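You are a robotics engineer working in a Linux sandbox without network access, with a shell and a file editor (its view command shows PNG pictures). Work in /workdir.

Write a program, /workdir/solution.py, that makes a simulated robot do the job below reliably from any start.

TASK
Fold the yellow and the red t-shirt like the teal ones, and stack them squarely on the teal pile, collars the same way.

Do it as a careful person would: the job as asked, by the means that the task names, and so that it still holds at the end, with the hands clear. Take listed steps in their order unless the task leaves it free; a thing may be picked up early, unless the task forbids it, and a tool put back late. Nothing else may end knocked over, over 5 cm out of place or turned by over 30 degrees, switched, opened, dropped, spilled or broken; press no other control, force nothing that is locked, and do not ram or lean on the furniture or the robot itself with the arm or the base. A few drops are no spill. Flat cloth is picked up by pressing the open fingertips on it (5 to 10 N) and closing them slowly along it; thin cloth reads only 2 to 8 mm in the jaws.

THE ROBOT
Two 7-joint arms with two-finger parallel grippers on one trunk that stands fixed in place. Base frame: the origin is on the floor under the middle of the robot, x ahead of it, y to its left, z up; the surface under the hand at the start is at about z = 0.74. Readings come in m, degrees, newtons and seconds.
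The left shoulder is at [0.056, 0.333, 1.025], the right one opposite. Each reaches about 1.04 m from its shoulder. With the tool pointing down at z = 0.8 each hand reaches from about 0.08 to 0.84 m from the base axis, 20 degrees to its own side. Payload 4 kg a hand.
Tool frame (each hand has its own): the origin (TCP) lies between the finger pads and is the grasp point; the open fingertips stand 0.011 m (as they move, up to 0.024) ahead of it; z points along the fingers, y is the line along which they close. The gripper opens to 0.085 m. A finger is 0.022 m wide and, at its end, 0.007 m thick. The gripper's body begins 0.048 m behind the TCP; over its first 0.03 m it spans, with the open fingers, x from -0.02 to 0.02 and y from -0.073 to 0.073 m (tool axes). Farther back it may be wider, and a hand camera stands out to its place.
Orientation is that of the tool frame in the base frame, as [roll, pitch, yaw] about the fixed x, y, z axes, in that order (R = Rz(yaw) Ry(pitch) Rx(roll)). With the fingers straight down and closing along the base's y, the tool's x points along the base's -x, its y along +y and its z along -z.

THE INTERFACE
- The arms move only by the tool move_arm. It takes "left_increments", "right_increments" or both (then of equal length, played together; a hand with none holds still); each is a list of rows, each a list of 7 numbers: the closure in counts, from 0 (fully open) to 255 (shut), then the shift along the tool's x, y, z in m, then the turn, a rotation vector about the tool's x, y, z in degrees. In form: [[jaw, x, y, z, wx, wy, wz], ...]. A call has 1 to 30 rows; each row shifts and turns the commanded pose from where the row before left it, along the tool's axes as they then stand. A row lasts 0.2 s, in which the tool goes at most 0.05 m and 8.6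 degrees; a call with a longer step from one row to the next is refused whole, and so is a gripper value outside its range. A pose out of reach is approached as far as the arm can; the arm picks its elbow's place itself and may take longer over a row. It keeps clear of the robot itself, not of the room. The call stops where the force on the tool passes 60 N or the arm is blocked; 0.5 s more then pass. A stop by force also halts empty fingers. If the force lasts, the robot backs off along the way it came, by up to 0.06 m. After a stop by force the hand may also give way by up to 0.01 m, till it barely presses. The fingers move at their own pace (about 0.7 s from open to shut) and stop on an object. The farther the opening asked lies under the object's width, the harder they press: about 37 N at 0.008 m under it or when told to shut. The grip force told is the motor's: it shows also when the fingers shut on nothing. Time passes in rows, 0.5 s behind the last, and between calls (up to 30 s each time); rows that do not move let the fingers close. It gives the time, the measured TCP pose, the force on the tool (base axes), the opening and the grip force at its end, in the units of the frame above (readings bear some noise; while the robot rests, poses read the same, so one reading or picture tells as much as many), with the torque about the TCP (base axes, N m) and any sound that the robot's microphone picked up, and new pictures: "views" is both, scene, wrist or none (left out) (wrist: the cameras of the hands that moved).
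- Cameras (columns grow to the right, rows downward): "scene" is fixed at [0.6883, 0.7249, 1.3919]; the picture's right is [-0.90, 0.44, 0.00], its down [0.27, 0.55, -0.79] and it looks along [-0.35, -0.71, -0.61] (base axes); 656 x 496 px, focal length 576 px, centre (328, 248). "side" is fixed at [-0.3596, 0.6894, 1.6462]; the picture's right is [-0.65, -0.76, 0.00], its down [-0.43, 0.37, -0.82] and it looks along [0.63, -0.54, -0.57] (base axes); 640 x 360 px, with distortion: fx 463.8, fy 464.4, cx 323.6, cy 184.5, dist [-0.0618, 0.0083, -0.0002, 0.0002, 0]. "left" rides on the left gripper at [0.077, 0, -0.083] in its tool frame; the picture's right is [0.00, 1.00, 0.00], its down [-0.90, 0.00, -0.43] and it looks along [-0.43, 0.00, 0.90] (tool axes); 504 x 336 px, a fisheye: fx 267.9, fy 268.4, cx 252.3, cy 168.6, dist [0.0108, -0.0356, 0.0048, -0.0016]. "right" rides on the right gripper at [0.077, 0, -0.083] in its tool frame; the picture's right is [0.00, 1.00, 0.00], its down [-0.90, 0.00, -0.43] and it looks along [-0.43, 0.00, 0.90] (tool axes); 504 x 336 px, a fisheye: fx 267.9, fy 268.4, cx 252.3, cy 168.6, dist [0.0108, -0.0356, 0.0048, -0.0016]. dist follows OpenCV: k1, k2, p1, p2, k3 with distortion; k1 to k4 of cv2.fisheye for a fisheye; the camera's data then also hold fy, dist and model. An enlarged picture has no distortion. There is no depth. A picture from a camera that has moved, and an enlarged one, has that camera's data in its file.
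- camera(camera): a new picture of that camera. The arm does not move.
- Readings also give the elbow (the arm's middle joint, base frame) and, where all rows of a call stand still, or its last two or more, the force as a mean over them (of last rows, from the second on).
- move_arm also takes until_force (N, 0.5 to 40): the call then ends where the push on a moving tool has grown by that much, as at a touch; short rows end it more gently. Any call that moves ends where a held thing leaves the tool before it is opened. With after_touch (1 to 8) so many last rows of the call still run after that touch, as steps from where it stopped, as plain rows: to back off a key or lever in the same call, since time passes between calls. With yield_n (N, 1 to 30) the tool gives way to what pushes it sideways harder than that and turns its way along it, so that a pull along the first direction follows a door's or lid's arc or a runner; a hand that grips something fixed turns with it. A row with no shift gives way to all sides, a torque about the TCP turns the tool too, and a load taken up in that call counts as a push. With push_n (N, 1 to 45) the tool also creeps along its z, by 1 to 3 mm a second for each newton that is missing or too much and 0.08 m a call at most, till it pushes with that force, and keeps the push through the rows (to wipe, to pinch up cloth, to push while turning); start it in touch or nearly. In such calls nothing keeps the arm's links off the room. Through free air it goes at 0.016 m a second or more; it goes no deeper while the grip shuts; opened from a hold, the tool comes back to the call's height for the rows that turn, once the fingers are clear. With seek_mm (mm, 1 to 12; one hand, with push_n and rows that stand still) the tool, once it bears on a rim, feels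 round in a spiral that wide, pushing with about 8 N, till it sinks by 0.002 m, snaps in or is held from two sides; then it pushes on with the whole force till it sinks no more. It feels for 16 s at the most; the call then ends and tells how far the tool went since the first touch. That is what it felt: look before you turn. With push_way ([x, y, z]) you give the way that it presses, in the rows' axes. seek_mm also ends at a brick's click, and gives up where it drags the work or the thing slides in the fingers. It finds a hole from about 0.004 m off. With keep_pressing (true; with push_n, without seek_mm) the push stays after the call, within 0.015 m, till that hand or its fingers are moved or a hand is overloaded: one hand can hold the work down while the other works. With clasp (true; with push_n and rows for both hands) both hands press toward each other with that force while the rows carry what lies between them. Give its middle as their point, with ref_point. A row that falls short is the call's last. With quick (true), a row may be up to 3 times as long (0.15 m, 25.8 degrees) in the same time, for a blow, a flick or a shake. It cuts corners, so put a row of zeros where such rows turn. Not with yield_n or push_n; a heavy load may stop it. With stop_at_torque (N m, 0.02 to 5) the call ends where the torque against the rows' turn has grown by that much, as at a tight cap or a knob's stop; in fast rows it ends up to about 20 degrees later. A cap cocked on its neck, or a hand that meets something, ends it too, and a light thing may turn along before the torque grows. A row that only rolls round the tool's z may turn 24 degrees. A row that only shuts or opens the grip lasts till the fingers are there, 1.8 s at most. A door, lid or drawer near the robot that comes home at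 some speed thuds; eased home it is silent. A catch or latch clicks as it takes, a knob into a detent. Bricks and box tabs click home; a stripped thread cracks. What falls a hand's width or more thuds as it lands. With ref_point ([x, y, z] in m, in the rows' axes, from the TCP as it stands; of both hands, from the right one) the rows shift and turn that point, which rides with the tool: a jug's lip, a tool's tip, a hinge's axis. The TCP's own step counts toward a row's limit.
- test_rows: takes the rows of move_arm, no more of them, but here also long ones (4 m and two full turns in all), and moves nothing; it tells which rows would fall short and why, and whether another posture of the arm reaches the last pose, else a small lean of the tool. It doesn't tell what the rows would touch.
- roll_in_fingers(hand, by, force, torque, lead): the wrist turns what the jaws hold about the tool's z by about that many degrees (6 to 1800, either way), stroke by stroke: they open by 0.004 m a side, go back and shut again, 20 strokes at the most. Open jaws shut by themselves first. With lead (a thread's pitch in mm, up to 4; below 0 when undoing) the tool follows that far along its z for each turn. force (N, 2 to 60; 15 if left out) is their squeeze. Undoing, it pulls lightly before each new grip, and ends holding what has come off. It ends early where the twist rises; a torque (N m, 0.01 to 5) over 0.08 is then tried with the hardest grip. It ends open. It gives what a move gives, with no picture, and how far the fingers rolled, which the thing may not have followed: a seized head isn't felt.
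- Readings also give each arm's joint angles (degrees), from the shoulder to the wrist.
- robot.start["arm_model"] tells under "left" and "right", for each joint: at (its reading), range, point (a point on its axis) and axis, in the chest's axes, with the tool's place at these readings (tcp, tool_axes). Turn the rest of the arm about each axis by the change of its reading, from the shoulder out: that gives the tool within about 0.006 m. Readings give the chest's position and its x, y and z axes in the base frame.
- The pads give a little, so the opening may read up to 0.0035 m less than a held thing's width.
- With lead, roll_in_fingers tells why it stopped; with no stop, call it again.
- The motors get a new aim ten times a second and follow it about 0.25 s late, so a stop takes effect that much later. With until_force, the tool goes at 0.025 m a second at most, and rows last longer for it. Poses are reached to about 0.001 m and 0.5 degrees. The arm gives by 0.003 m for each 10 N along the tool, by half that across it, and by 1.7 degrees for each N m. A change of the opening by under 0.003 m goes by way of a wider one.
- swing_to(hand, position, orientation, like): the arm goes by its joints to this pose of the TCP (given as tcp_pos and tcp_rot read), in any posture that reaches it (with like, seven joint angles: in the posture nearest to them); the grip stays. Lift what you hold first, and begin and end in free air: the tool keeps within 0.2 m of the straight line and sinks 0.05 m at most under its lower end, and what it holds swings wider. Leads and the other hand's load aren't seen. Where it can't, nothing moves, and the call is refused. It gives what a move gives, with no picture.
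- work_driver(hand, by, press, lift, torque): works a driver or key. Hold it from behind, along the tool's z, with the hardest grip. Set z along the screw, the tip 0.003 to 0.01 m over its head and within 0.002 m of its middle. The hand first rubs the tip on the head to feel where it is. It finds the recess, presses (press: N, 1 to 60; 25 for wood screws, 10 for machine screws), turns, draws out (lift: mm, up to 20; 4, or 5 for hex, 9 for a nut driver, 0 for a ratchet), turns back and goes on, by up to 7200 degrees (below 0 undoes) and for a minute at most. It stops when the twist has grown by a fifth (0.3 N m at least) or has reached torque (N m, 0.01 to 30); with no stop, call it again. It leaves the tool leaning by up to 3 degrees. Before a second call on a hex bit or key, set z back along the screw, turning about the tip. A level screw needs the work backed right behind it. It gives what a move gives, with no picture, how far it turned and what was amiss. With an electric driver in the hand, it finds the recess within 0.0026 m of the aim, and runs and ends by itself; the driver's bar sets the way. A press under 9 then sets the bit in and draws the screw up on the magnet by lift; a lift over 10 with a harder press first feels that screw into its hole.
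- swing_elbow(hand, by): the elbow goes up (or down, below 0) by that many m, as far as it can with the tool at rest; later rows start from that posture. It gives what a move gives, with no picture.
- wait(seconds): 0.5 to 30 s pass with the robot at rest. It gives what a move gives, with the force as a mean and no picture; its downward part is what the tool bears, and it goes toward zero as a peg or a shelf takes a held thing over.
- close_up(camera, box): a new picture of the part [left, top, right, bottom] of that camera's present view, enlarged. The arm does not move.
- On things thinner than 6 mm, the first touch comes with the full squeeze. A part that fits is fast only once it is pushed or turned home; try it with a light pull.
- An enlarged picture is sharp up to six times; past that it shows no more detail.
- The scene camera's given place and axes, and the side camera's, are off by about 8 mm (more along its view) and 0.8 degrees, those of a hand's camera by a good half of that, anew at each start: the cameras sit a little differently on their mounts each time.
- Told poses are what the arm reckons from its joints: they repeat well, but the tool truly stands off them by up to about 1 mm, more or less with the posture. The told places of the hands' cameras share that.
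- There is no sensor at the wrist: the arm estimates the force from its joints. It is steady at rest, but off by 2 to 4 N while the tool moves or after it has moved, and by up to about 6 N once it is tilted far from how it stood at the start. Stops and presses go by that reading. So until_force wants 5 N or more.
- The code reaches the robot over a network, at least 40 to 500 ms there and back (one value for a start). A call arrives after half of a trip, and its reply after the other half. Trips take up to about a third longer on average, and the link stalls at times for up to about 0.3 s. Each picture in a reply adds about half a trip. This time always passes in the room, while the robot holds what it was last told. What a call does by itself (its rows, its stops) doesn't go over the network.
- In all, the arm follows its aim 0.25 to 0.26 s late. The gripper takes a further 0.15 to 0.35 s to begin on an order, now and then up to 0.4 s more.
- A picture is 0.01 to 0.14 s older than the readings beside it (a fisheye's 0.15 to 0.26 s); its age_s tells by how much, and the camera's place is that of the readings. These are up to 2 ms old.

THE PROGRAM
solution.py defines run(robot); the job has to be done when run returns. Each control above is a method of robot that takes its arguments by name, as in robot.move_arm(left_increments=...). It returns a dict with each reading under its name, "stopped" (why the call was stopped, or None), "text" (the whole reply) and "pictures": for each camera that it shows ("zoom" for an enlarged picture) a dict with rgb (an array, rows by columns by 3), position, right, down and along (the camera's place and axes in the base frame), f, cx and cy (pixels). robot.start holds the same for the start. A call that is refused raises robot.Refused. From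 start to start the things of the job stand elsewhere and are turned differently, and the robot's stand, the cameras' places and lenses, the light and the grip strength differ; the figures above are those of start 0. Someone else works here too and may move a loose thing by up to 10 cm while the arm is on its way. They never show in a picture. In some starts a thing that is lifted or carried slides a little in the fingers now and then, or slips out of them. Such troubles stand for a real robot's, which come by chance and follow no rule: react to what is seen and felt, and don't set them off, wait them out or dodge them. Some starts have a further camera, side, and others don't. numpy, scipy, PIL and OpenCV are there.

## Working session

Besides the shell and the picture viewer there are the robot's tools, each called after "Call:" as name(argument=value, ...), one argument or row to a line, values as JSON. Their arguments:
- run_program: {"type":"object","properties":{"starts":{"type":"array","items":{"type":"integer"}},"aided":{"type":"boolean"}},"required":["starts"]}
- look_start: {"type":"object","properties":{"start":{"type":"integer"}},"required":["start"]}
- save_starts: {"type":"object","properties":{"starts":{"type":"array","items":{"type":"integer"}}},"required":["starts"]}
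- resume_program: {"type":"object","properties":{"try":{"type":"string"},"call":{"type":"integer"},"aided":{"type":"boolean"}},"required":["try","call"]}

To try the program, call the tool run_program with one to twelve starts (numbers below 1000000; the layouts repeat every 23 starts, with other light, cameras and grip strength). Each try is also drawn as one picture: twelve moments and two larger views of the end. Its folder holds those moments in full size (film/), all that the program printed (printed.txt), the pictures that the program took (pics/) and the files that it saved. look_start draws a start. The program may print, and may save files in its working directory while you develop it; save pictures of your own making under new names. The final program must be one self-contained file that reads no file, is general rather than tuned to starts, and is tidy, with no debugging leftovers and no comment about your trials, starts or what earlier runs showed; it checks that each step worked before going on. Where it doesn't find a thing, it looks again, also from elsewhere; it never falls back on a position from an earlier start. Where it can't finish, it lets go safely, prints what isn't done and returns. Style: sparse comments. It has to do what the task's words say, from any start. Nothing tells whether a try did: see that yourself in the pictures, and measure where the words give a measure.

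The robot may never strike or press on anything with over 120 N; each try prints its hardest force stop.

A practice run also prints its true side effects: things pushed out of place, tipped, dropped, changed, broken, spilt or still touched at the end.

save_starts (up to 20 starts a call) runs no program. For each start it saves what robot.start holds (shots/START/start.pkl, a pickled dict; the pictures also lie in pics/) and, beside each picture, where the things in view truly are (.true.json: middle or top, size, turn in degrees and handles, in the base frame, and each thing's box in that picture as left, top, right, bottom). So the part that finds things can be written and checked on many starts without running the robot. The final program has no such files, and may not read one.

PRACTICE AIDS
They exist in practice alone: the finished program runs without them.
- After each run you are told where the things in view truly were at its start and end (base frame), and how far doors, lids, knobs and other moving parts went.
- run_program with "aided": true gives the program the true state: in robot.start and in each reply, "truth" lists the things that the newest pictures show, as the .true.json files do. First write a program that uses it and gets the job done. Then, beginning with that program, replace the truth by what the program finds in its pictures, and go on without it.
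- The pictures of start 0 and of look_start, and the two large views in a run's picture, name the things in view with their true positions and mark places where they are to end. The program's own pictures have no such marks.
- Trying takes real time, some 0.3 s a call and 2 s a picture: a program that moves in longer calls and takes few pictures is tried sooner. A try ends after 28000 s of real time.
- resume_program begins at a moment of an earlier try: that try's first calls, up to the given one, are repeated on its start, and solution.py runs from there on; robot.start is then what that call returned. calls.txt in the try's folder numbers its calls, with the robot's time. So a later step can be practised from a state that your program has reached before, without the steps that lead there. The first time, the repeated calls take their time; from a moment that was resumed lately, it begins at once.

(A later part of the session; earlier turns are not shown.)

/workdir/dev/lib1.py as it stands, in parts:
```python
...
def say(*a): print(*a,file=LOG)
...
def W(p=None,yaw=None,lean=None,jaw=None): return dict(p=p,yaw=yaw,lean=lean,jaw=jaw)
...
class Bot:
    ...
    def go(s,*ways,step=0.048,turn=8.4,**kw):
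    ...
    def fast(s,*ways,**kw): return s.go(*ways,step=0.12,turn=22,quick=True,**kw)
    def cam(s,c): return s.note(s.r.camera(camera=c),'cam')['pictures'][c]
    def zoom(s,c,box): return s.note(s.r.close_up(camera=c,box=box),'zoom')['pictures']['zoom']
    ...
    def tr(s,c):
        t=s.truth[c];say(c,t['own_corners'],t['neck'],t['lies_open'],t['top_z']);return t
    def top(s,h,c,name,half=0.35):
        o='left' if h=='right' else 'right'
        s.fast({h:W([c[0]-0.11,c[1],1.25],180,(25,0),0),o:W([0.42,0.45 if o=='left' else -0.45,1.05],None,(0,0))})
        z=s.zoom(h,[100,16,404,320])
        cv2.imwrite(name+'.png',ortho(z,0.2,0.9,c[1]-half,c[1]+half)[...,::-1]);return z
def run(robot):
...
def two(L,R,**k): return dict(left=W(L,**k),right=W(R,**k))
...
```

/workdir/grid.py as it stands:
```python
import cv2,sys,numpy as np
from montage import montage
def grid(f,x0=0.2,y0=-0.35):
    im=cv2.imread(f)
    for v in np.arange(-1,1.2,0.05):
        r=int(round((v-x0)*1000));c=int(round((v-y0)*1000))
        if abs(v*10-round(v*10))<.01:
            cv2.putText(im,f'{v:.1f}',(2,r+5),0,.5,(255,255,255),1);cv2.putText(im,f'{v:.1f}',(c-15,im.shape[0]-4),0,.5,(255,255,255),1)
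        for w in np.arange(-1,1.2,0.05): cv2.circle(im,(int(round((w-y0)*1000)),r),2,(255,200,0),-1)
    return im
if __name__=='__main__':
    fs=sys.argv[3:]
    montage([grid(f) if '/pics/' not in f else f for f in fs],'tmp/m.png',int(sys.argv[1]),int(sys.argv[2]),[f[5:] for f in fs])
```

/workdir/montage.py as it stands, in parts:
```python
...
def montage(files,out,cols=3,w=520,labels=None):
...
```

```bash
cd /workdir && for f in e3 e4 e5 e6 e7 e8 e9 e10 e11; do echo "=== $f"; cat dev/$f.py; done; cat show.sh montage.py; ls runs
```

```text
=== e3
def lay(b,PL,PR,yl,yr,span,name):
    b.fast(dict(left=W([*PL,0.85],yl,(0,-12),110),right=W([*PR,0.85],yr,(0,12),110)),dict(left=W([*PL,0.78],lean=(0,0)),right=W([*PR,0.78],lean=(0,0))))
    b.go(dict(left=W([*PL,0.763]),right=W([*PR,0.763])),views='wrist')
    b.go(dict(left=W([*PL,0.764],jaw=255),right=W([*PR,0.764],jaw=255),n=5),dict(n=1))
    b.go(dict(left=W([*PL,0.85]),right=W([*PR,0.85])),dict(left=W([0.6,span/2,1.15],180),right=W([0.6,-span/2,1.15],180)))
    b.go(dict(left=W([0.6,span/2+0.08,1.15]),right=W([0.6,-span/2-0.08,1.15])),until_force=5,views='scene');b.cam('side');b.tr('yellow')
    y=(b.pos('left')[1]-b.pos('right')[1])/2-0.003
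    P=lambda x,z,**k:dict(left=W([x,y,z],**k),right=W([x,-y,z],**k))
    b.go(P(0.76,1.12),P(0.38,0.80),P(0.35,0.775))
    b.go(dict(P(0.35,0.775,jaw=120),n=2),dict(n=1),P(0.35,0.86))
    b.top('left',(0.55,0),name);b.tr('yellow')
def main(b):
    b.go(dict(left=W([0.42,0.17,0.95],None,(0,0),0),right=W([0.42,-0.15,0.95],None,(0,0),0)))
    b.top('left',(0.55,0),'t0');t=b.tr('yellow')
    oc=np.array(t['own_corners'])[:,:2]
    lay(b,oc[1]+[-0.015,-0.01],oc[0]+[-0.015,0.012],180,180,0.22,'t1')
=== e4
def main(b):
    PL=[0.635,0.15];PR=[0.65,-0.10]
    b.fast(dict(left=W([*PL,0.85],180,(0,-12),130),right=W([*PR,0.85],180,(0,12),130)),dict(left=W([*PL,0.78],lean=(0,0)),right=W([*PR,0.78],lean=(0,0))))
    b.go(dict(left=W([*PL,0.7635]),right=W([*PR,0.7635])),dict(n=1),dict(left=W(jaw=255),right=W(jaw=255)),dict(left=W([*PL,0.85]),right=W([*PR,0.85])),dict(left=W([0.4,0.11,1.18],180),right=W([0.4,-0.11,1.18],180)))
    b.go(dict(left=W([0.4,0.2,1.18]),right=W([0.4,-0.2,1.18])),until_force=5,views='scene');b.tr('yellow')
    y=(b.pos('left')[1]-b.pos('right')[1])/2-0.003
    P=lambda x,z,**k:dict(left=W([x,y,z],**k),right=W([x,-y,z],**k))
    b.go(P(0.3,1.15),P(0.66,0.80),P(0.70,0.77),dict(n=1),P(0.70,0.77,jaw=120),P(0.70,0.86))
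    b.top('left',(0.55,0),'t0');b.tr('yellow')
=== e5
def main(b):
    PR=[0.345,0.15];PL=[0.69,0.17]
    pinch(b,PL,PR,180,180,views='wrist')
    b.go(two([*PL,0.85],[*PR,0.85]),two([0.6,0.155,1.18],[0.6,-0.155,1.18],yaw=270))
    y=stretch(b)/2-0.004
    P=lambda x,z,**k:two([x,y,z],[x,-y,z],**k)
    b.go(P(0.72,1.13),P(0.33,0.80),P(0.29,0.77),dict(n=1),P(0.29,0.77,jaw=120),P(0.28,0.86))
    b.top('left',(0.55,0),'t0');F=frame(b)
    PR=F(0.02,0.145);PL=F(0.33,0.215)
    pinch(b,PL,PR,270,270,views='wrist')
    b.go(two([*PL,0.85],[*PR,0.85]),two([0.36,0.145,1.25],[0.36,-0.145,1.2]))
    y=stretch(b)/2-0.008
    P=lambda x,z,dx,dz,**k:two([x+dx,y,z+dz],[x,-y,z],**k)
    b.go(P(0.27,1.12,0,0.06),P(0.60,0.80,0.05,0.02),P(0.64,0.77,0.07,0),dict(n=1),P(0.64,0.77,0.07,0,jaw=120),P(0.65,0.86,0.07,0))
    b.top('left',(0.55,0),'t1');F=frame(b)
=== e6
def main(b):
    b.cam('left');F=frame(b)
    P=lambda vl,zl,vr,zr,**k:two([*F(0.33,vl),zl],[*F(0.018,vr),zr],**k)
    b.fast(P(0.222,0.87,0.15,0.87,yaw=270,lean=(0,0),jaw=140),P(0.222,0.79,0.15,0.79))
    b.go(P(0.222,0.7635,0.15,0.7635),dict(n=1),dict(P(0.205,0.7635,0.133,0.7635,jaw=255),n=3),dict(n=2),views='both')
    b.go(P(0.17,0.83,0.115,0.80),P(0.09,0.865,0.085,0.81,lean=(15,0)),P(0.01,0.83,0.055,0.80,lean=(30,0)),P(-0.03,0.78,0.04,0.778,lean=(35,0)),views='both')
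    b.go(two(None,None,jaw=170),P(-0.06,0.785,0.01,0.783),P(-0.07,0.86,0,0.86))
    b.top('left',(0.55,0),'t0');b.tr('yellow')
    Q=lambda v,z,**k:dict(left=W([*F(0.378,v),z],**k))
    b.fast(Q(-0.14,0.87,yaw=270,lean=(0,0),jaw=140),Q(-0.14,0.79))
    b.go(Q(-0.14,0.7635),dict(n=1),Q(-0.14,0.7635,jaw=255),Q(-0.11,0.89),Q(-0.10,0.90),dict(n=1),views='both')
    b.go(Q(-0.10,0.87),Q(-0.06,0.81),Q(-0.06,0.78),Q(-0.06,0.78,jaw=150),Q(-0.06,0.87))
    b.top('left',(0.55,0),'t1');b.tr('yellow')
=== e7
def main(b):
    o=np.array([0.4205,-0.2235]);u=np.array([0.412,0.194])-o;u/=np.linalg.norm(u);v=-np.array([u[1],-u[0]]);F=lambda a,c:o+a*u+c*v
    P=lambda vl,zl,vr,zr,**k:two([*F(0.375,vl),zl],[*F(0.018,vr),zr],**k)
    b.fast(P(0.145,0.87,0.15,0.87,yaw=270,lean=(0,0),jaw=110),P(0.145,0.79,0.15,0.79))
    b.go(P(0.145,0.762,0.15,0.762),dict(n=1),dict(P(0.123,0.7635,0.128,0.7635,jaw=255),n=6),dict(n=2),P(0.09,0.82,0.09,0.82),P(0.06,0.87,0.06,0.87),P(0.11,0.85,0.11,0.85),views='both')
    b.go(P(0.06,0.79,0.08,0.80),P(0.05,0.775,0.08,0.79),dict(left=W(jaw=140)),P(0.05,0.92,0.08,0.79),views='both')
    t=b.tr('yellow');T=np.array(t['own_corners'][2][:2]);T=T-0.012*u-0.014*v
    L=lambda p,z,**k:dict(left=W([*p,z],**k))
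    b.go(L(T,0.80),L(T,0.7635),dict(n=1),dict(L(T-0.017*v,0.7635,jaw=255),n=3),dict(n=2),views='both')
    t=b.tr('yellow');sh=(np.array(t['neck'][:2])-[0.411,0.195])@v;say(sh);o=o+sh*v
    P=lambda vl,zl,vr,zr,**k:two([*F(0.33,vl),zl],[*F(0.018,vr),zr],**k)
    b.go(P(0.17,0.83,0.115,0.80),P(0.09,0.865,0.085,0.81,lean=(-15,0)),P(0.01,0.83,0.055,0.80,lean=(-30,0)),P(-0.035,0.785,0.04,0.778,lean=(-35,0)),two(None,None,jaw=170),P(-0.065,0.785,0.01,0.783),P(-0.07,0.86,0,0.86))
    b.top('left',(0.5,0),'t0');b.tr('yellow')
=== e8
def main(b):
    o=np.array([0.416,-0.228]);u=np.array([-0.015,1]);v=np.array([1,0.015]);F=lambda a,c:o+a*u+c*v
    R=lambda a,z,c=0,**k:dict(right=W([*F(a,c),z],**k))
    b.fast(dict(R(0.008,0.87,yaw=180,lean=(0,0),jaw=110),left=W([0.4,0.5,1.1],180,(0,0))),R(0.008,0.79))
    b.go(R(0.008,0.762),dict(n=1),dict(R(0.03,0.7635,jaw=255),n=6),dict(n=2),R(0.08,0.85),R(0.2,0.92,lean=(0,-15)),views='both')
    b.go(R(0.33,0.86,lean=(0,-30)),R(0.385,0.79,lean=(0,-35)),views='both')
    b.go(R(0.385,0.79,jaw=170),R(0.415,0.795),R(0.42,0.87))
    b.top('right',(0.5,0),'t0');b.tr('yellow')
    b.fast(R(0.215,0.87,yaw=180,lean=(0,0),jaw=60),R(0.215,0.8))
    b.go(R(0.215,0.762),dict(n=1),dict(R(0.24,0.7635,jaw=255),n=6),dict(n=2),views='both')
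    b.go(R(0.3,0.9),R(0.38,1.07),views='both');b.cam('side')
    G=lambda x,z,**k:dict(right=W([x,-0.383,z],**k))
    b.go(G(0.46,1.06,yaw=270),views='both');b.cam('side')
    b.go(G(0.45,1.02),G(0.26,0.83),G(0.24,0.815),G(0.24,0.815,jaw=150),G(0.22,0.82),G(0.22,0.9))
    b.top('right',(0.42,-0.38),'t1');b.tr('yellow')
=== e9
def main(b):
    o=np.array([0.397,-0.022]);u=np.array([-0.015,1]);v=np.array([1,0.015]);F=lambda a,c:o+a*u+c*v
    R=lambda a,z,c=0,**k:dict(right=W([*F(a,c),z],**k))
    b.fast(R(0.012,0.85,0.03,yaw=270,lean=(0,0),jaw=0))
    b.go(R(0.012,0.80,0.03),R(0.012,0.755,0.03),dict(n=2),views='wrist');b.tr('yellow')
    b.go(R(0.012,0.82,0.03),R(0.012,0.82,-0.03),R(0.012,0.755,-0.03),dict(n=2),R(0.012,0.85,-0.03),views='wrist');b.tr('yellow')
    b.top('right',(0.5,0),'t0');b.tr('yellow')
    a=np.radians(40);lean=(0,40)
    def tip(s,z,w): return R(s-0.022*np.sin(a)+(w/2+0.007)*np.cos(a),z+0.022*np.cos(a)+(w/2+0.007)*np.sin(a),yaw=180,lean=lean,jaw=255*(1-w/0.085))
    b.fast(tip(-0.03,0.82,0.05));b.go(tip(-0.02,0.74,0.05),tip(0.012,0.74,0.05),views='wrist')
    b.go(dict(tip(0.025,0.741,0),n=5),dict(n=2),views='wrist')
    b.go(R(0.07,0.9,lean=(0,20)),R(0.16,1.04,lean=(0,0)),views='wrist')
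    G=lambda x,z,**k:dict(right=W([x,-0.383,z],**k))
    b.go(G(0.47,1.05,yaw=270),views='both');b.tr('yellow')
    b.go(G(0.44,1.01),G(0.28,0.85),G(0.25,0.825),views='both');b.go(G(0.25,0.825,jaw=150),G(0.235,0.83),G(0.235,0.9))
    b.top('right',(0.42,-0.38),'t1');b.tr('yellow');b.zoom('scene',[420,130,620,280])
=== e10
def main(b):
    o=np.array([0.315,0.075]);u=np.array([1,0.04]);v=np.array([0,1]);F=lambda a,c:o+a*u+c*v
    R=lambda a,z,c=0,**k:dict(right=W([*F(a,c),z],**k))
    a=np.radians(35);lean=(35,1)
    def tip(s,z,w): return R(s-0.022*np.sin(a)+(w/2+0.007)*np.cos(a),z+0.022*np.cos(a)+(w/2+0.007)*np.sin(a),yaw=272,lean=lean,jaw=255*(1-w/0.085))
    b.fast(tip(-0.03,0.82,0.055));b.go(tip(-0.02,0.739,0.055),tip(0.008,0.739,0.055),views='wrist')
    b.go(dict(tip(0.03,0.741,0),n=5),dict(n=2),views='wrist')
    b.go(R(0.07,0.9,lean=(20,0)),R(0.14,1.0,lean=(0,0)),views='both')
    G=lambda y,z,**k:dict(right=W([0.33,-0.383+y,z],**k))
    b.go(G(0.1,1.0,yaw=180),views='both');b.tr('yellow')
    b.go(G(0.09,0.97),G(-0.03,0.85,lean=(0,15)),G(-0.05,0.825,lean=(0,20)),views='both');b.go(G(-0.05,0.825,jaw=150),G(-0.07,0.83),G(-0.08,0.9))
    b.top('right',(0.42,-0.38),'x1');b.tr('yellow');b.zoom('scene',[420,130,620,280])
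=== e11
def main(b):
    R=lambda p,**k:dict(right=W(p,**k))
    b.fast(R([0.40,0.075,0.85],yaw=180,lean=(0,0),jaw=0))
    b.go(R([0.40,0.075,0.80]),R([0.40,0.075,0.758]),dict(n=1),R([0.42,0,0.758],yaw=268),R([0.42,0,0.85]))
    z=b.top('right',(0.5,0),'t0');t=b.tr('yellow');say(t['corners'])
    im=cv2.imread('t0.png').astype(float);m=(im[...,1]/(im[...,0]+1)>1.9);X,Y=np.nonzero(m);X=X*0.001+0.2;Y=Y*0.001-0.35
    x=np.percentile(X,99)-0.003;k=X>x-0.04;y0,y1=np.percentile(Y[k],[0.5,99.5]);say(x,y0,y1)
    yl,yr=y1-0.022,y0+0.022
    P=lambda x,z,dy=0,e=0,**k:two([x,yl+0.008+dy+e,z-0.0008],[x,yr-0.004+dy-e,z+0.0015],**k)
    b.fast(dict(left=W([x,yl+0.03,0.9],270,(0,-22),90),right=W([x,yr-0.03,0.9],90,(0,10),90)))
    b.go(P(x-0.012,0.81),P(x-0.012,0.764),dict(n=1),dict(P(x-0.035,0.766,jaw=255),n=6),dict(n=2),views='both')
    dy=-0.383-(yl+yr)/2
    b.go(P(x-0.09,0.9),P(x-0.17,1.05),P(0.47,1.06,dy),views='both');b.tr('yellow')
    b.go(P(0.45,1.02,dy),P(0.30,0.86,dy),P(0.265,0.82,dy),views='both');b.go(P(0.265,0.82,dy,jaw=150),P(0.25,0.825,dy),P(0.25,0.9,dy))
    b.top('right',(0.42,-0.38),'x1');b.tr('yellow');b.zoom('scene',[420,130,620,280])
cd /workdir; date; d=$(ls -d runs/* | tail -1); echo $d; cat $d/log.txt; tail -2 $d/calls.txt; python3 grid.py $1 $2 $(ls $d/t?.png 2>/dev/null) $(ls $d/pics/*.png | grep -v "${4:-zoom}" | tail -$3)
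import sys,cv2,numpy as np
def montage(files,out,cols=3,w=520,labels=None):
    ims=[]
    for i,f in enumerate(files):
        im=cv2.imread(f) if isinstance(f,str) else f
        if im is None: continue
        im=cv2.resize(im,(w,int(im.shape[0]*w/im.shape[1])),interpolation=cv2.INTER_AREA if im.shape[1]>w else cv2.INTER_CUBIC)
        lab=labels[i] if labels else (f[-34:] if isinstance(f,str) else str(i))
        cv2.putText(im,lab,(3,14),0,0.45,(0,0,0),3);cv2.putText(im,lab,(3,14),0,0.45,(255,255,255),1)
        ims.append(im)
    rows=[]
    for i in range(0,len(ims),cols):
        r=ims[i:i+cols];h=max(a.shape[0] for a in r)
        R=np.zeros((h,w*cols,3),np.uint8)
        for j,a in enumerate(r): R[:a.shape[0],j*w:(j+1)*w]=a
        rows.append(R)
    cv2.imwrite(out,np.vstack(rows))
if __name__=='__main__':
    montage(sys.argv[4:],sys.argv[1],int(sys.argv[2]),int(sys.argv[3]))
003_start0
004_start0
005_start0
005_start14
005_start21
005_start7
006_start14
007_start14
008_start14
009_start14
010_start14
011_start14
012_start14
013_start14
014_start14
015_start14
016_start14
```

```bash
cd /workdir && ls runs/*/ | head -150; cat grid.py; python3 grid.py 4 450 $(ls runs/*/t?.png runs/*/x?.png)
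```

```text
runs/003_start0/:
calls.txt
film
film.png
log.pkl
pics
printed.txt
solution.py

runs/004_start0/:
calls.txt
film
film.png
log.pkl
pics
printed.txt
solution.py

runs/005_start0/:
calls.txt
film
film.png
log.pkl
pics
printed.txt
solution.py

runs/005_start14/:
calls.txt
film
film.png
log.pkl
pics
printed.txt
solution.py

runs/005_start21/:
calls.txt
film
film.png
log.pkl
pics
printed.txt
solution.py

runs/005_start7/:
calls.txt
film
film.png
log.pkl
pics
printed.txt
solution.py

runs/006_start14/:
calls.txt
film
film.png
log.pkl
log.txt
pics
printed.txt
solution.py
t0.png
t1.png

runs/007_start14/:
calls.txt
film
film.png
log.pkl
log.txt
pics
printed.txt
solution.py
t0.png

runs/008_start14/:
calls.txt
film
film.png
log.pkl
log.txt
printed.txt
solution.py

runs/009_start14/:
calls.txt
film
film.png
log.pkl
log.txt
pics
printed.txt
solution.py
t0.png
t1.png

runs/010_start14/:
calls.txt
film
film.png
log.pkl
log.txt
pics
printed.txt
solution.py
t0.png
t1.png

runs/011_start14/:
calls.txt
film
film.png
log.pkl
log.txt
pics
printed.txt
solution.py
t0.png

runs/012_start14/:
calls.txt
film
film.png
log.pkl
log.txt
pics
printed.txt
solution.py
t0.png

runs/013_start14/:
calls.txt
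film
film.png
log.pkl
log.txt
pics
printed.txt
solution.py
t0.png
t1.png

runs/014_start14/:
calls.txt
film
film.png
log.pkl
log.txt
import cv2,sys,numpy as np
from montage import montage
def grid(f,x0=0.2,y0=-0.35):
    im=cv2.imread(f)
    for v in np.arange(-1,1.2,0.05):
        r=int(round((v-x0)*1000));c=int(round((v-y0)*1000))
        if abs(v*10-round(v*10))<.01:
            cv2.putText(im,f'{v:.1f}',(2,r+5),0,.5,(255,255,255),1);cv2.putText(im,f'{v:.1f}',(c-15,im.shape[0]-4),0,.5,(255,255,255),1)
        for w in np.arange(-1,1.2,0.05): cv2.circle(im,(int(round((w-y0)*1000)),r),2,(255,200,0),-1)
    return im
if __name__=='__main__':
    fs=sys.argv[3:]
    montage([grid(f) if '/pics/' not in f else f for f in fs],'tmp/m.png',int(sys.argv[1]),int(sys.argv[2]),[f[5:] for f in fs])
```

View /workdir/tmp/m.png

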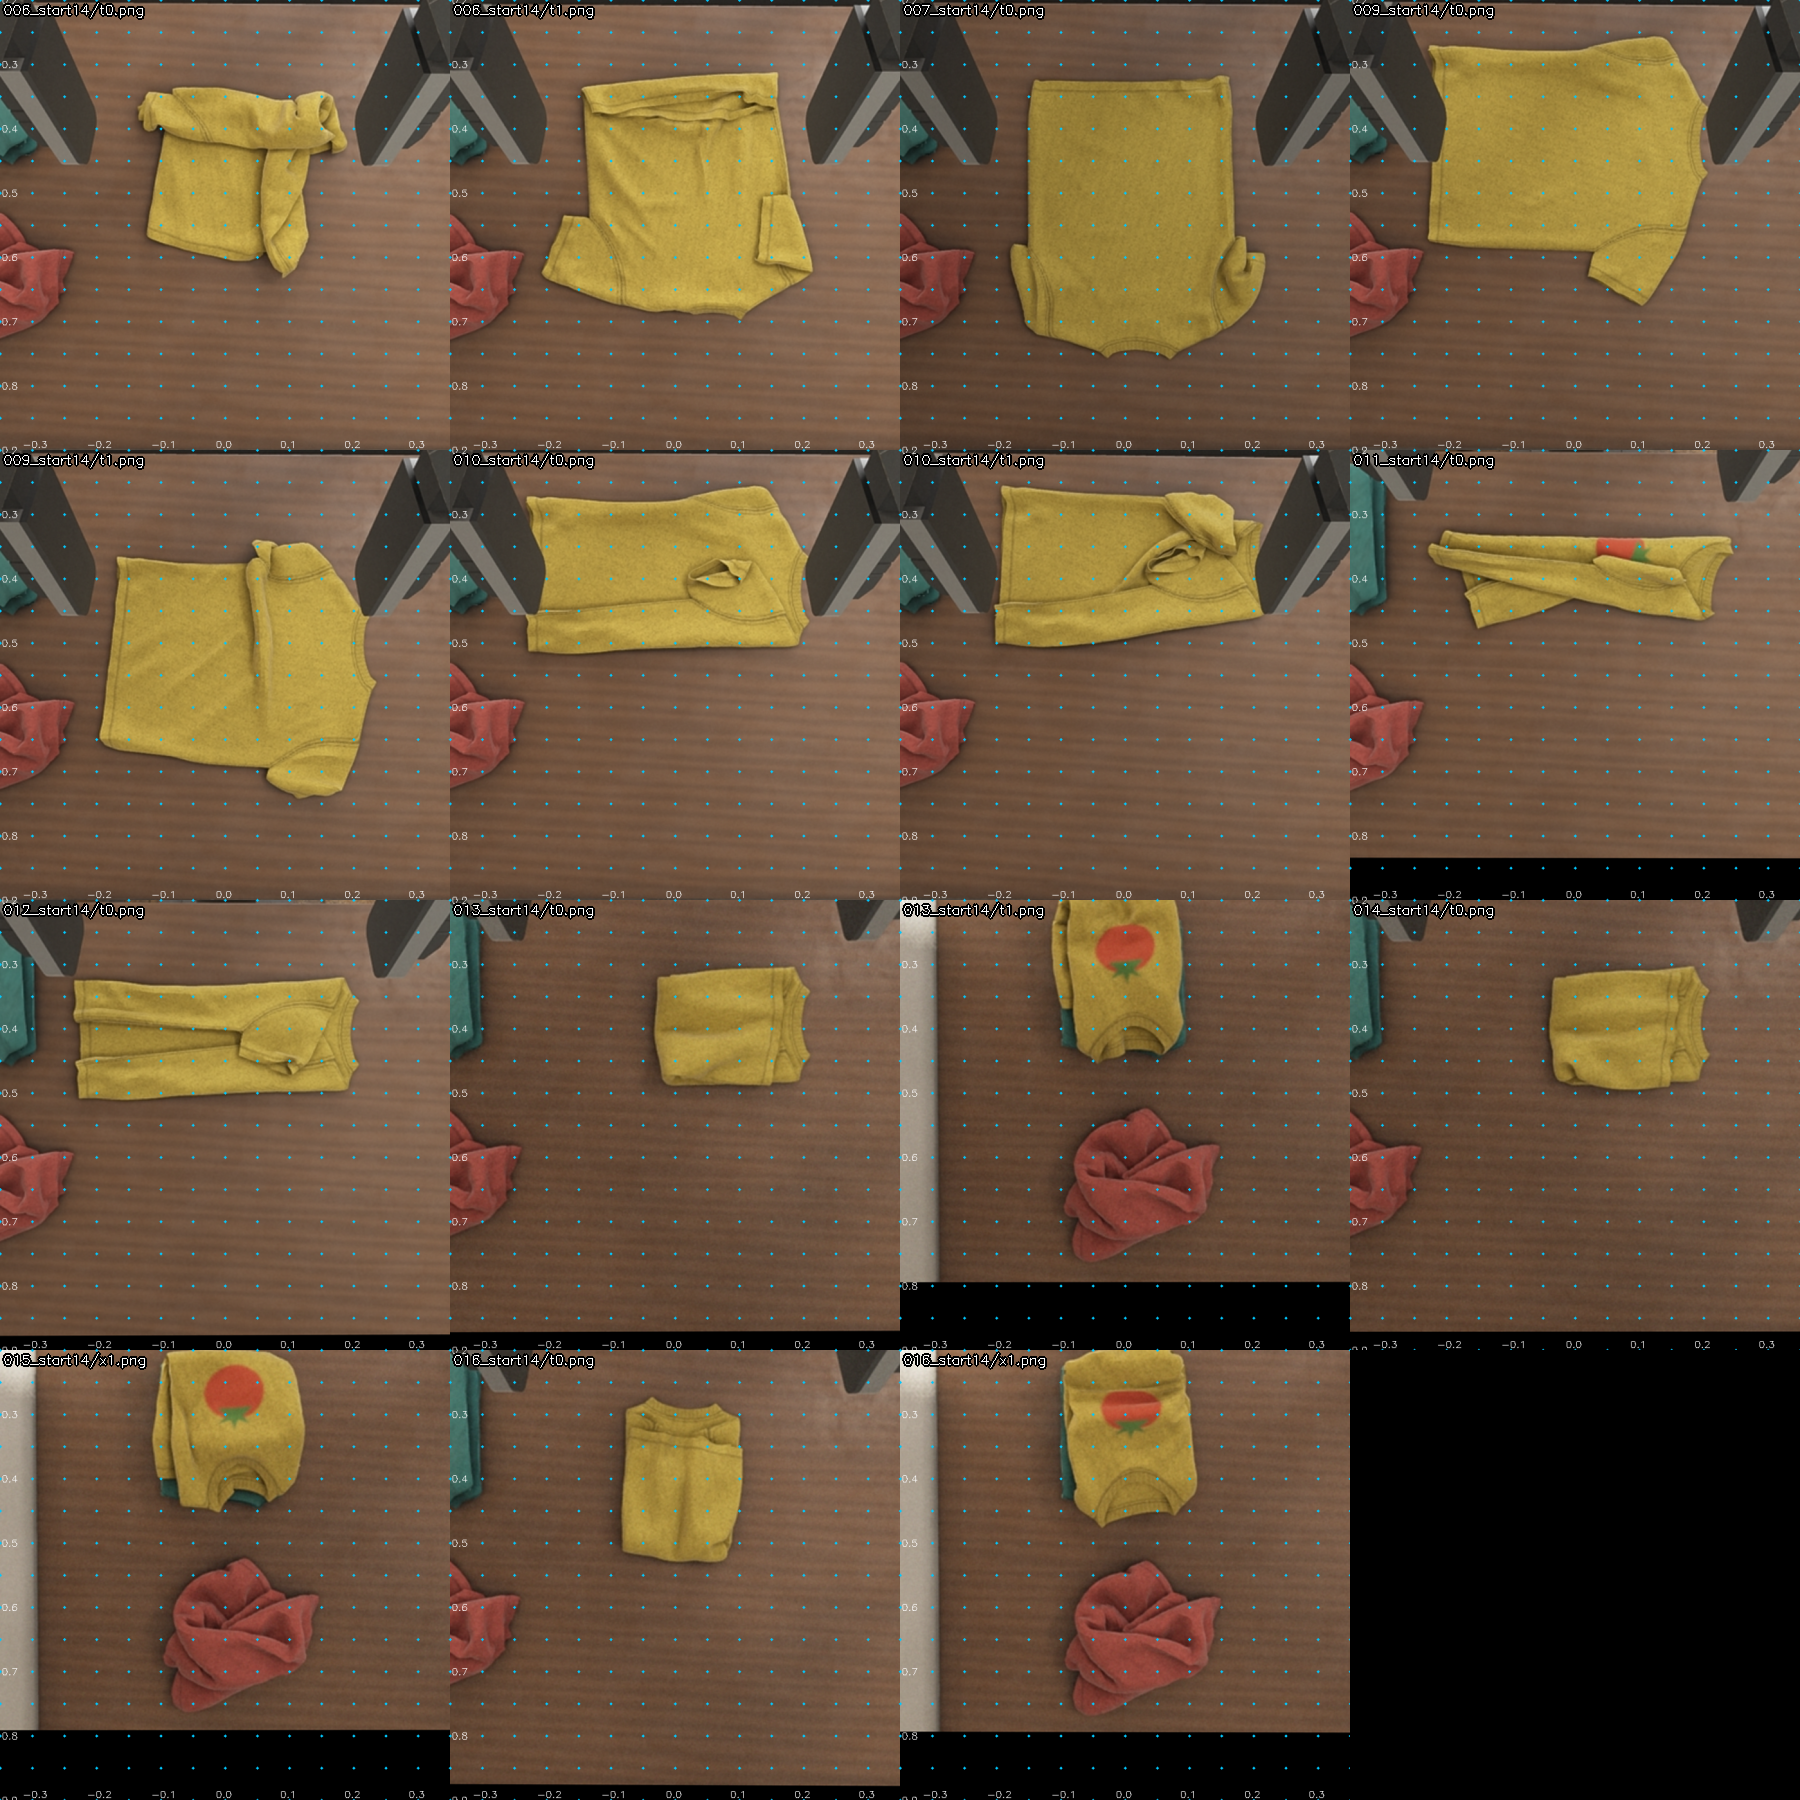

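View /workdir/start0/pics/000_scene.png

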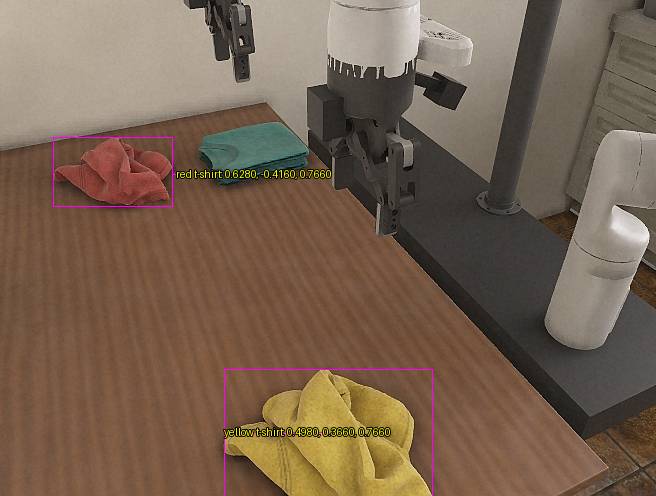

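```bash
cd /workdir && cat > dev/e12.py <<'EOF'
def main(b):
    o=np.array([0.416,-0.228]);u=np.array([-0.015,1]);v=np.array([1,0.015]);F=lambda a,c:o+a*u+c*v
    R=lambda a,z,c=0,**k:dict(right=W([*F(a,c),z],**k))
    b.fast(dict(R(0.008,0.87,yaw=180,lean=(0,0),jaw=110),left=W([0.4,0.5,1.1],180,(0,0))),R(0.008,0.79))
    b.go(R(0.008,0.762),dict(n=1),dict(R(0.03,0.7635,jaw=255),n=6),dict(n=2),R(0.08,0.85),R(0.22,0.935,lean=(0,-15)),R(0.37,0.86,lean=(0,-30)),R(0.43,0.79,lean=(0,-35)))
    b.go(R(0.43,0.79,jaw=170),R(0.46,0.795),R(0.465,0.87))
    R=lambda p,**k:dict(right=W(p,**k))
    b.fast(R([0.405,0.10,0.87],yaw=180,lean=(0,0),jaw=0))
    b.go(R([0.405,0.10,0.80]),R([0.405,0.10,0.758]),dict(n=1),R([0.42,0,0.758],yaw=268),R([0.42,0,0.85]))
    z=b.top('right',(0.5,0),'t0');t=b.tr('yellow');say(t['corners'])
    im=cv2.imread('t0.png').astype(float);m=(im[...,1]/(im[...,0]+1)>1.9);X,Y=np.nonzero(m);X=X*0.001+0.2;Y=Y*0.001-0.35
    x=np.percentile(X,99)-0.003;k=X>x-0.04;y0,y1=np.percentile(Y[k],[0.5,99.5]);say(x,y0,y1)
    yl,yr=y1-0.022,y0+0.022
    P=lambda x,z,dy=0,e=0,**k:two([x,yl+0.008+dy+e,z-0.0008],[x,yr-0.004+dy-e,z+0.0015],**k)
    b.fast(dict(left=W([x,yl+0.03,0.9],270,(0,-22),90),right=W([x,yr-0.03,0.9],90,(0,14),90)))
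    b.go(P(x-0.010,0.81),P(x-0.010,0.764),dict(n=1),dict(P(x-0.033,0.766,jaw=255),n=6),dict(n=2),views='both')
    dy=-0.383-(yl+yr)/2
    b.go(P(x-0.09,0.9),P(x-0.17,1.05),P(0.47,1.06,dy),views='both');b.tr('yellow');b.cam('side')
    b.go(P(0.47,1.02,dy),P(0.43,1.0,dy),P(0.35,0.935,dy),P(0.27,0.862,dy),P(0.235,0.822,dy),views='both');b.tr('yellow')
    b.go(dict(P(0.22,0.826,dy,jaw=150),n=3),P(0.195,0.828,dy),P(0.195,0.9,dy),P(0.3,1,dy))
    b.top('right',(0.42,-0.38),'x1');say(b.tr('yellow'));b.zoom('scene',[420,130,620,280])
EOF
sed -i 's/ortho(z,0.2,0.9,c\[1\]-half,c\[1\]+half)/ortho(z,*((0.2,0.9) if name[0]=="t" else (0.1,0.6)),c[1]-half,c[1]+half,0.745 if name[0]=="t" else 0.79)/' dev/lib1.py; cat dev/lib1.py dev/e12.py > solution.py; cat runs/016_start14/log.txt | tail -12; python3 -c "
import pickle;s=pickle.load(open('shots/14/start.pkl','rb'));import pprint;pprint.pprint(s['arm_model'])"; cat shots/14/pics/*scene.true.json
```

```text
[3] move5 t=157.5 real=23 l [0.42 0.45 1.05] w0.0851 F[2 0 1] r [0.39  0.003 1.25 ] w0.0851 F[0 2 1]
yellow [[0.361, 0.044, 0.756], [0.335, -0.013, 0.749], [0.385, 0.063, 0.756], [0.391, -0.007, 0.754]] [0.298, 0.015, 0.742] 0.27 0.782
[[0.301, -0.072, 0.749], [0.513, -0.077, 0.751], [0.523, 0.077, 0.764], [0.312, 0.098, 0.75]]
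0.518 -0.07899999999999996 0.08300000000000002
[5] move5 t=160.7 real=26 l [0.52  0.092 0.901] w0.0553 F[ 0  1 -1] r [ 0.518 -0.087  0.9  ] w0.0547 F[-1  1  1]
[6] move12 t=164.2 real=50 l [0.486 0.068 0.773] w0.0085 F[ 3  2 14] r [ 0.485 -0.06   0.772] w0.0076 F[2 2 8]
[7] move16 t=168.9 real=86 l [ 0.471 -0.318  1.047] w0.0085 F[ 1  2 -1] r [ 0.472 -0.445  1.059] w0.0072 F[-2  0 -1]
yellow [[0.451, -0.338, 0.892], [0.457, -0.42, 0.877], [0.452, -0.331, 0.912], [0.465, -0.396, 0.911]] [0.472, -0.374, 0.821] 0.08 1.061
[8] move8 t=171.2 real=109 l [ 0.268 -0.319  0.821] w0.0085 F[2 2 4] r [ 0.264 -0.447  0.823] w0.0072 F[1 2 2]
[9] move4 t=173.4 real=125 l [ 0.249 -0.316  0.896] w0.0353 F[1 2 0] r [ 0.25  -0.447  0.9  ] w0.0353 F[-1  0  0]
[10] move7 t=176.7 real=127 l [0.418 0.451 1.048] w0.0353 F[2 0 1] r [ 0.31  -0.381  1.25 ] w0.0851 F[0 0 0]
yellow [[0.349, -0.328, 0.783], [0.376, -0.424, 0.789], [0.344, -0.319, 0.786], [0.36, -0.386, 0.787]] [0.448, -0.363, 0.783] 0.27 0.841
{'left': {'at': [-28.21, 22.97, -54.1, 84.85, 18.65, 81.64, 153.54],
          'axis': [[0.0, 0.0, -1.0],
                   [-0.4727, 0.8812, 0.0],
                   [0.3438, 0.1844, 0.9207],
                   [0.3801, 0.8692, -0.3161],
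                   [0.886, -0.4403, -0.1452],
                   [0.4451, 0.8955, 0.0004],
                   [0.0003, 0.0003, -1.0]],
          'point': [[0.06, 0.33, -0.1284],
                    [0.0575, 0.3347, 0.0],
                    [0.1268, 0.3792, 0.1937],
                    [0.1967, 0.4124, 0.3894],
                    [0.379, 0.3151, 0.3612],
                    [0.4727, 0.2683, 0.3458],
                    [0.4727, 0.2682, 0.1783]],
          'range': [[-175.0, 175.0],
                    [-126.0, 126.0],
                    [-175.0, 175.0],
                    [2.0, 145.0],
                    [-175.0, 175.0],
                    [-117.0, 117.0],
                    [-175.0, 175.0]],
          'slides': [False, False, False, False, False, False, False],
          'tcp': [0.4727, 0.2682, 0.0363],
          'tool_axes': [[-1.0, -0.0006, -0.0003],
                        [-0.0006, 1.0, 0.0003],
                        [0.0003, 0.0003, -1.0]]},
 'right': {'at': [6.28, 19.59, -32.49, 75.1, 10.35, 88.24, 142.48],
           'axis': [[0.0, 0.0, 1.0],
                    [-0.1094, 0.994, 0.0],
                    [-0.3332, -0.0367, -0.9421],
                    [-0.5953, 0.7831, 0.1801],
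                    [-0.7923, -0.6094, 0.031],
                    [-0.6097, 0.7927, 0.0005],
                    [0.0005, -0.0002, 1.0]],
           'point': [[0.06, -0.33, -0.1284],
                     [0.0606, -0.3353, 0.0],
                     [0.1314, -0.334, 0.1982],
                     [0.1977, -0.3213, 0.3976],
                     [0.359, -0.1892, 0.3923],
                     [0.4429, -0.1245, 0.389],
                     [0.4427, -0.1244, 0.2215]],
           'range': [[-175.0, 175.0],
                     [-126.0, 126.0],
                     [-175.0, 175.0],
                     [2.0, 145.0],
                     [-175.0, 175.0],
                     [-117.0, 117.0],
                     [-175.0, 175.0]],
           'slides': [False, False, False, False, False, False, False],
           'tcp': [0.4426, -0.1243, 0.0795],
           'tool_axes': [[-1.0, -0.0007, 0.0005],
                         [-0.0007, 1.0, 0.0002],
                         [-0.0005, 0.0002, -1.0]]}}
{"time_s": 0.0, "things": [{"name": "yellow t-shirt", "centre": [0.452, 0.307, 0.766], "corners": [[0.335, 0.303, 0.745], [0.42, 0.212, 0.771], [0.576, 0.255, 0.747], [0.447, 0.422, 0.748]], "top_z": 0.813, "own_corners": [[0.471, 0.307, 0.741], [0.42, 0.35, 0.741], [0.387, 0.376, 0.745], [0.539, 0.26, 0.741]], "lies_open": 0.24, "neck": [0.413, 0.415, 0.741], "box": [89, 269, 226, 412]}, {"name": "red t-shirt", "centre": [0.643, -0.368, 0.766], "corners": [[0.528, -0.345, 0.745], [0.582, -0.45, 0.763], [0.752, -0.448, 0.747], [0.665, -0.256, 0.748]], "top_z": 0.813, "own_corners": [[0.661, -0.373, 0.741], [0.621, -0.319, 0.741], [0.595, -0.286, 0.745], [0.717, -0.434, 0.741]], "lies_open": 0.24, "neck": [0.63, -0.254, 0.741], "box": [366, 46, 469, 143]}, {"name": "folded teal t-shirt", "centre":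 [0.335, -0.385, 0.771], "size": [0.189, 0.229, 0.021], "yaw": -89.0, "tilt": 0, "foot_top_z": [0.761, 0.782], "box": [466, 131, 612, 244]}, {"name": "folded teal t-shirt", "centre": [0.345, -0.381, 0.75], "size": [0.189, 0.229, 0.021], "yaw": -91.0, "tilt": 0, "foot_top_z": [0.738, 0.762], "box": [459, 141, 597, 250]}]}
```

Call:
resume_program(
  try="012_start14",
  call=41,
  aided=true,
)

```text
start 14: the program ran to its end; ended at 165 s after 16 calls; force stops 0; side effects: none; picture: runs/017_start14/film.png
truly, at the start (base frame, m): yellow t-shirt middle [0.452, 0.307, 0.766], its own corners (two of the hem, then the upper outer ends) [[0.471, 0.307, 0.741], [0.42, 0.35, 0.741], [0.387, 0.376, 0.745], [0.539, 0.26, 0.741]], the middle of its top edge [0.413, 0.415, 0.741], 24% lying open; red t-shirt middle [0.643, -0.368, 0.766], its own corners (two of the hem, then the upper outer ends) [[0.661, -0.373, 0.741], [0.621, -0.319, 0.741], [0.595, -0.286, 0.745], [0.717, -0.434, 0.741]], the middle of its top edge [0.63, -0.254, 0.741], 24% lying open; folded teal t-shirt middle [0.335, -0.385, 0.771], turned -89.0 degrees; folded teal t-shirt middle [0.345, -0.381, 0.75], turned -91.0 degrees
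truly, at the end (base frame, m): yellow t-shirt middle [0.273, -0.366, 0.795], its own corners (two of the hem, then the upper outer ends) [[0.355, -0.331, 0.79], [0.36, -0.4, 0.793], [0.295, -0.311, 0.798], [0.313, -0.378, 0.8]], the middle of its top edge [0.39, -0.347, 0.783], 24% lying open; red t-shirt middle [0.643, -0.368, 0.766], its own corners (two of the hem, then the upper outer ends) [[0.661, -0.373, 0.741], [0.621, -0.319, 0.741], [0.595, -0.286, 0.745], [0.717, -0.434, 0.741]], the middle of its top edge [0.63, -0.254, 0.741], 24% lying open
```

```bash
cd /workdir && cat > show.sh <<'EOF'
cd /workdir; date; d=$(ls -d runs/* | tail -1); echo $d; cat $d/log.txt | cut -c1-200; tail -2 $d/calls.txt; python3 montage.py tmp/m.png $1 $2 $(ls $d/[tx]?.png 2>/dev/null) $(ls $d/pics/*.png | grep -v "${4:-zoom}" | tail -$3)
EOF
sh show.sh 4 450 14 nothing
```

```text
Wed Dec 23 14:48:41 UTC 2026
runs/017_start14
[0] start t=126.5 real=0 l [0.389 0.002 1.251] w0.0851 F[1 2 1] r [ 0.42  -0.451  1.05 ] w0.0284 F[-1  0  0]
[1] move6 t=129.3 real=2 l [0.4 0.5 1.1] w0.0851 F[0 0 0] r [ 0.415 -0.22   0.79 ] w0.0488 F[-2  1  0]
[2] move23 t=134.6 real=31 l [0.4 0.5 1.1] w0.0851 F[1 0 0] r [0.41  0.203 0.789] w0.0036 F[ 0 -1  2]
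[3] move4 t=136.1 real=39 l [0.4 0.5 1.1] w0.0851 F[ 1 -1  1] r [0.408 0.236 0.871] w0.0284 F[-2  1  2]
[4] move2 t=137.9 real=40 l [0.4 0.5 1.1] w0.0851 F[2 2 0] r [0.405 0.1   0.869] w0.0851 F[-1  0  1]
[5] move17 t=141.9 real=64 l [0.4 0.5 1.1] w0.0851 F[2 2 0] r [ 0.42  -0.     0.849] w0.0851 F[-1  1  1]
[6] move5 t=144.4 real=67 l [0.421 0.45  1.049] w0.0851 F[3 1 3] r [0.389 0.002 1.252] w0.0851 F[-1  0  1]
yellow [[0.336, 0.025, 0.744], [0.311, -0.002, 0.744], [0.401, 0.06, 0.755], [0.406, -0.011, 0.755]] [0.316, 0.013, 0.742] 0.24 0.793
[[0.302, -0.068, 0.752], [0.503, -0.083, 0.756], [0.518, 0.078, 0.76], [0.333, 0.096, 0.749]]
0.507 -0.08599999999999997 0.08000000000000002
[8] move5 t=146.8 real=71 l [0.508 0.088 0.902] w0.0556 F[2 1 0] r [ 0.507 -0.093  0.899] w0.0553 F[-1  2  0]
[9] move12 t=149.7 real=98 l [0.478 0.065 0.773] w0.0088 F[ 4 -1 14] r [ 0.478 -0.069  0.772] w0.0079 F[1 1 9]
[10] move16 t=153.8 real=130 l [ 0.469 -0.315  1.049] w0.0085 F[ 1  2 -1] r [ 0.47  -0.448  1.058] w0.0072 F[-1  1  0]
yellow [[0.461, -0.348, 0.872], [0.457, -0.394, 0.86], [0.454, -0.324, 0.944], [0.47, -0.39, 0.939]] [0.479, -0.366, 0.848] 0.08 1.065
[12] move10 t=157.7 real=161 l [ 0.236 -0.316  0.823] w0.0088 F[4 0 4] r [ 0.236 -0.447  0.824] w0.0072 F[1 2 2]
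yellow [[0.357, -0.335, 0.79], [0.361, -0.402, 0.794], [0.298, -0.314, 0.798], [0.317, -0.38, 0.802]] [0.395, -0.354, 0.783] 0.2 0.836
[13] move10 t=161.1 real=180 l [ 0.3   -0.314  0.997] w0.0347 F[0 2 1] r [ 0.3   -0.448  1.002] w0.0353 F[-1  1  0]
[14] move7 t=164.3 real=183 l [0.42  0.45  1.048] w0.0347 F[0 0 0] r [ 0.31 -0.38  1.25] w0.0848 F[0 1 2]
yellow [[0.355, -0.331, 0.79], [0.36, -0.4, 0.793], [0.295, -0.311, 0.798], [0.313, -0.378, 0.8]] [0.39, -0.347, 0.783] 0.24 0.82
{'name': 'yellow t-shirt', 'centre': [0.273, -0.366, 0.795], 'corners': [[0.178, -0.306, 0.786], [0.2, -0.458, 0.801], [0.39, -0.432, 0.792], [0.374, -0.282, 0.78]], 'top_z': 0.82, 'own_corners': [[0.
56 164.4 s close_up
57 164.5 s close_up
```

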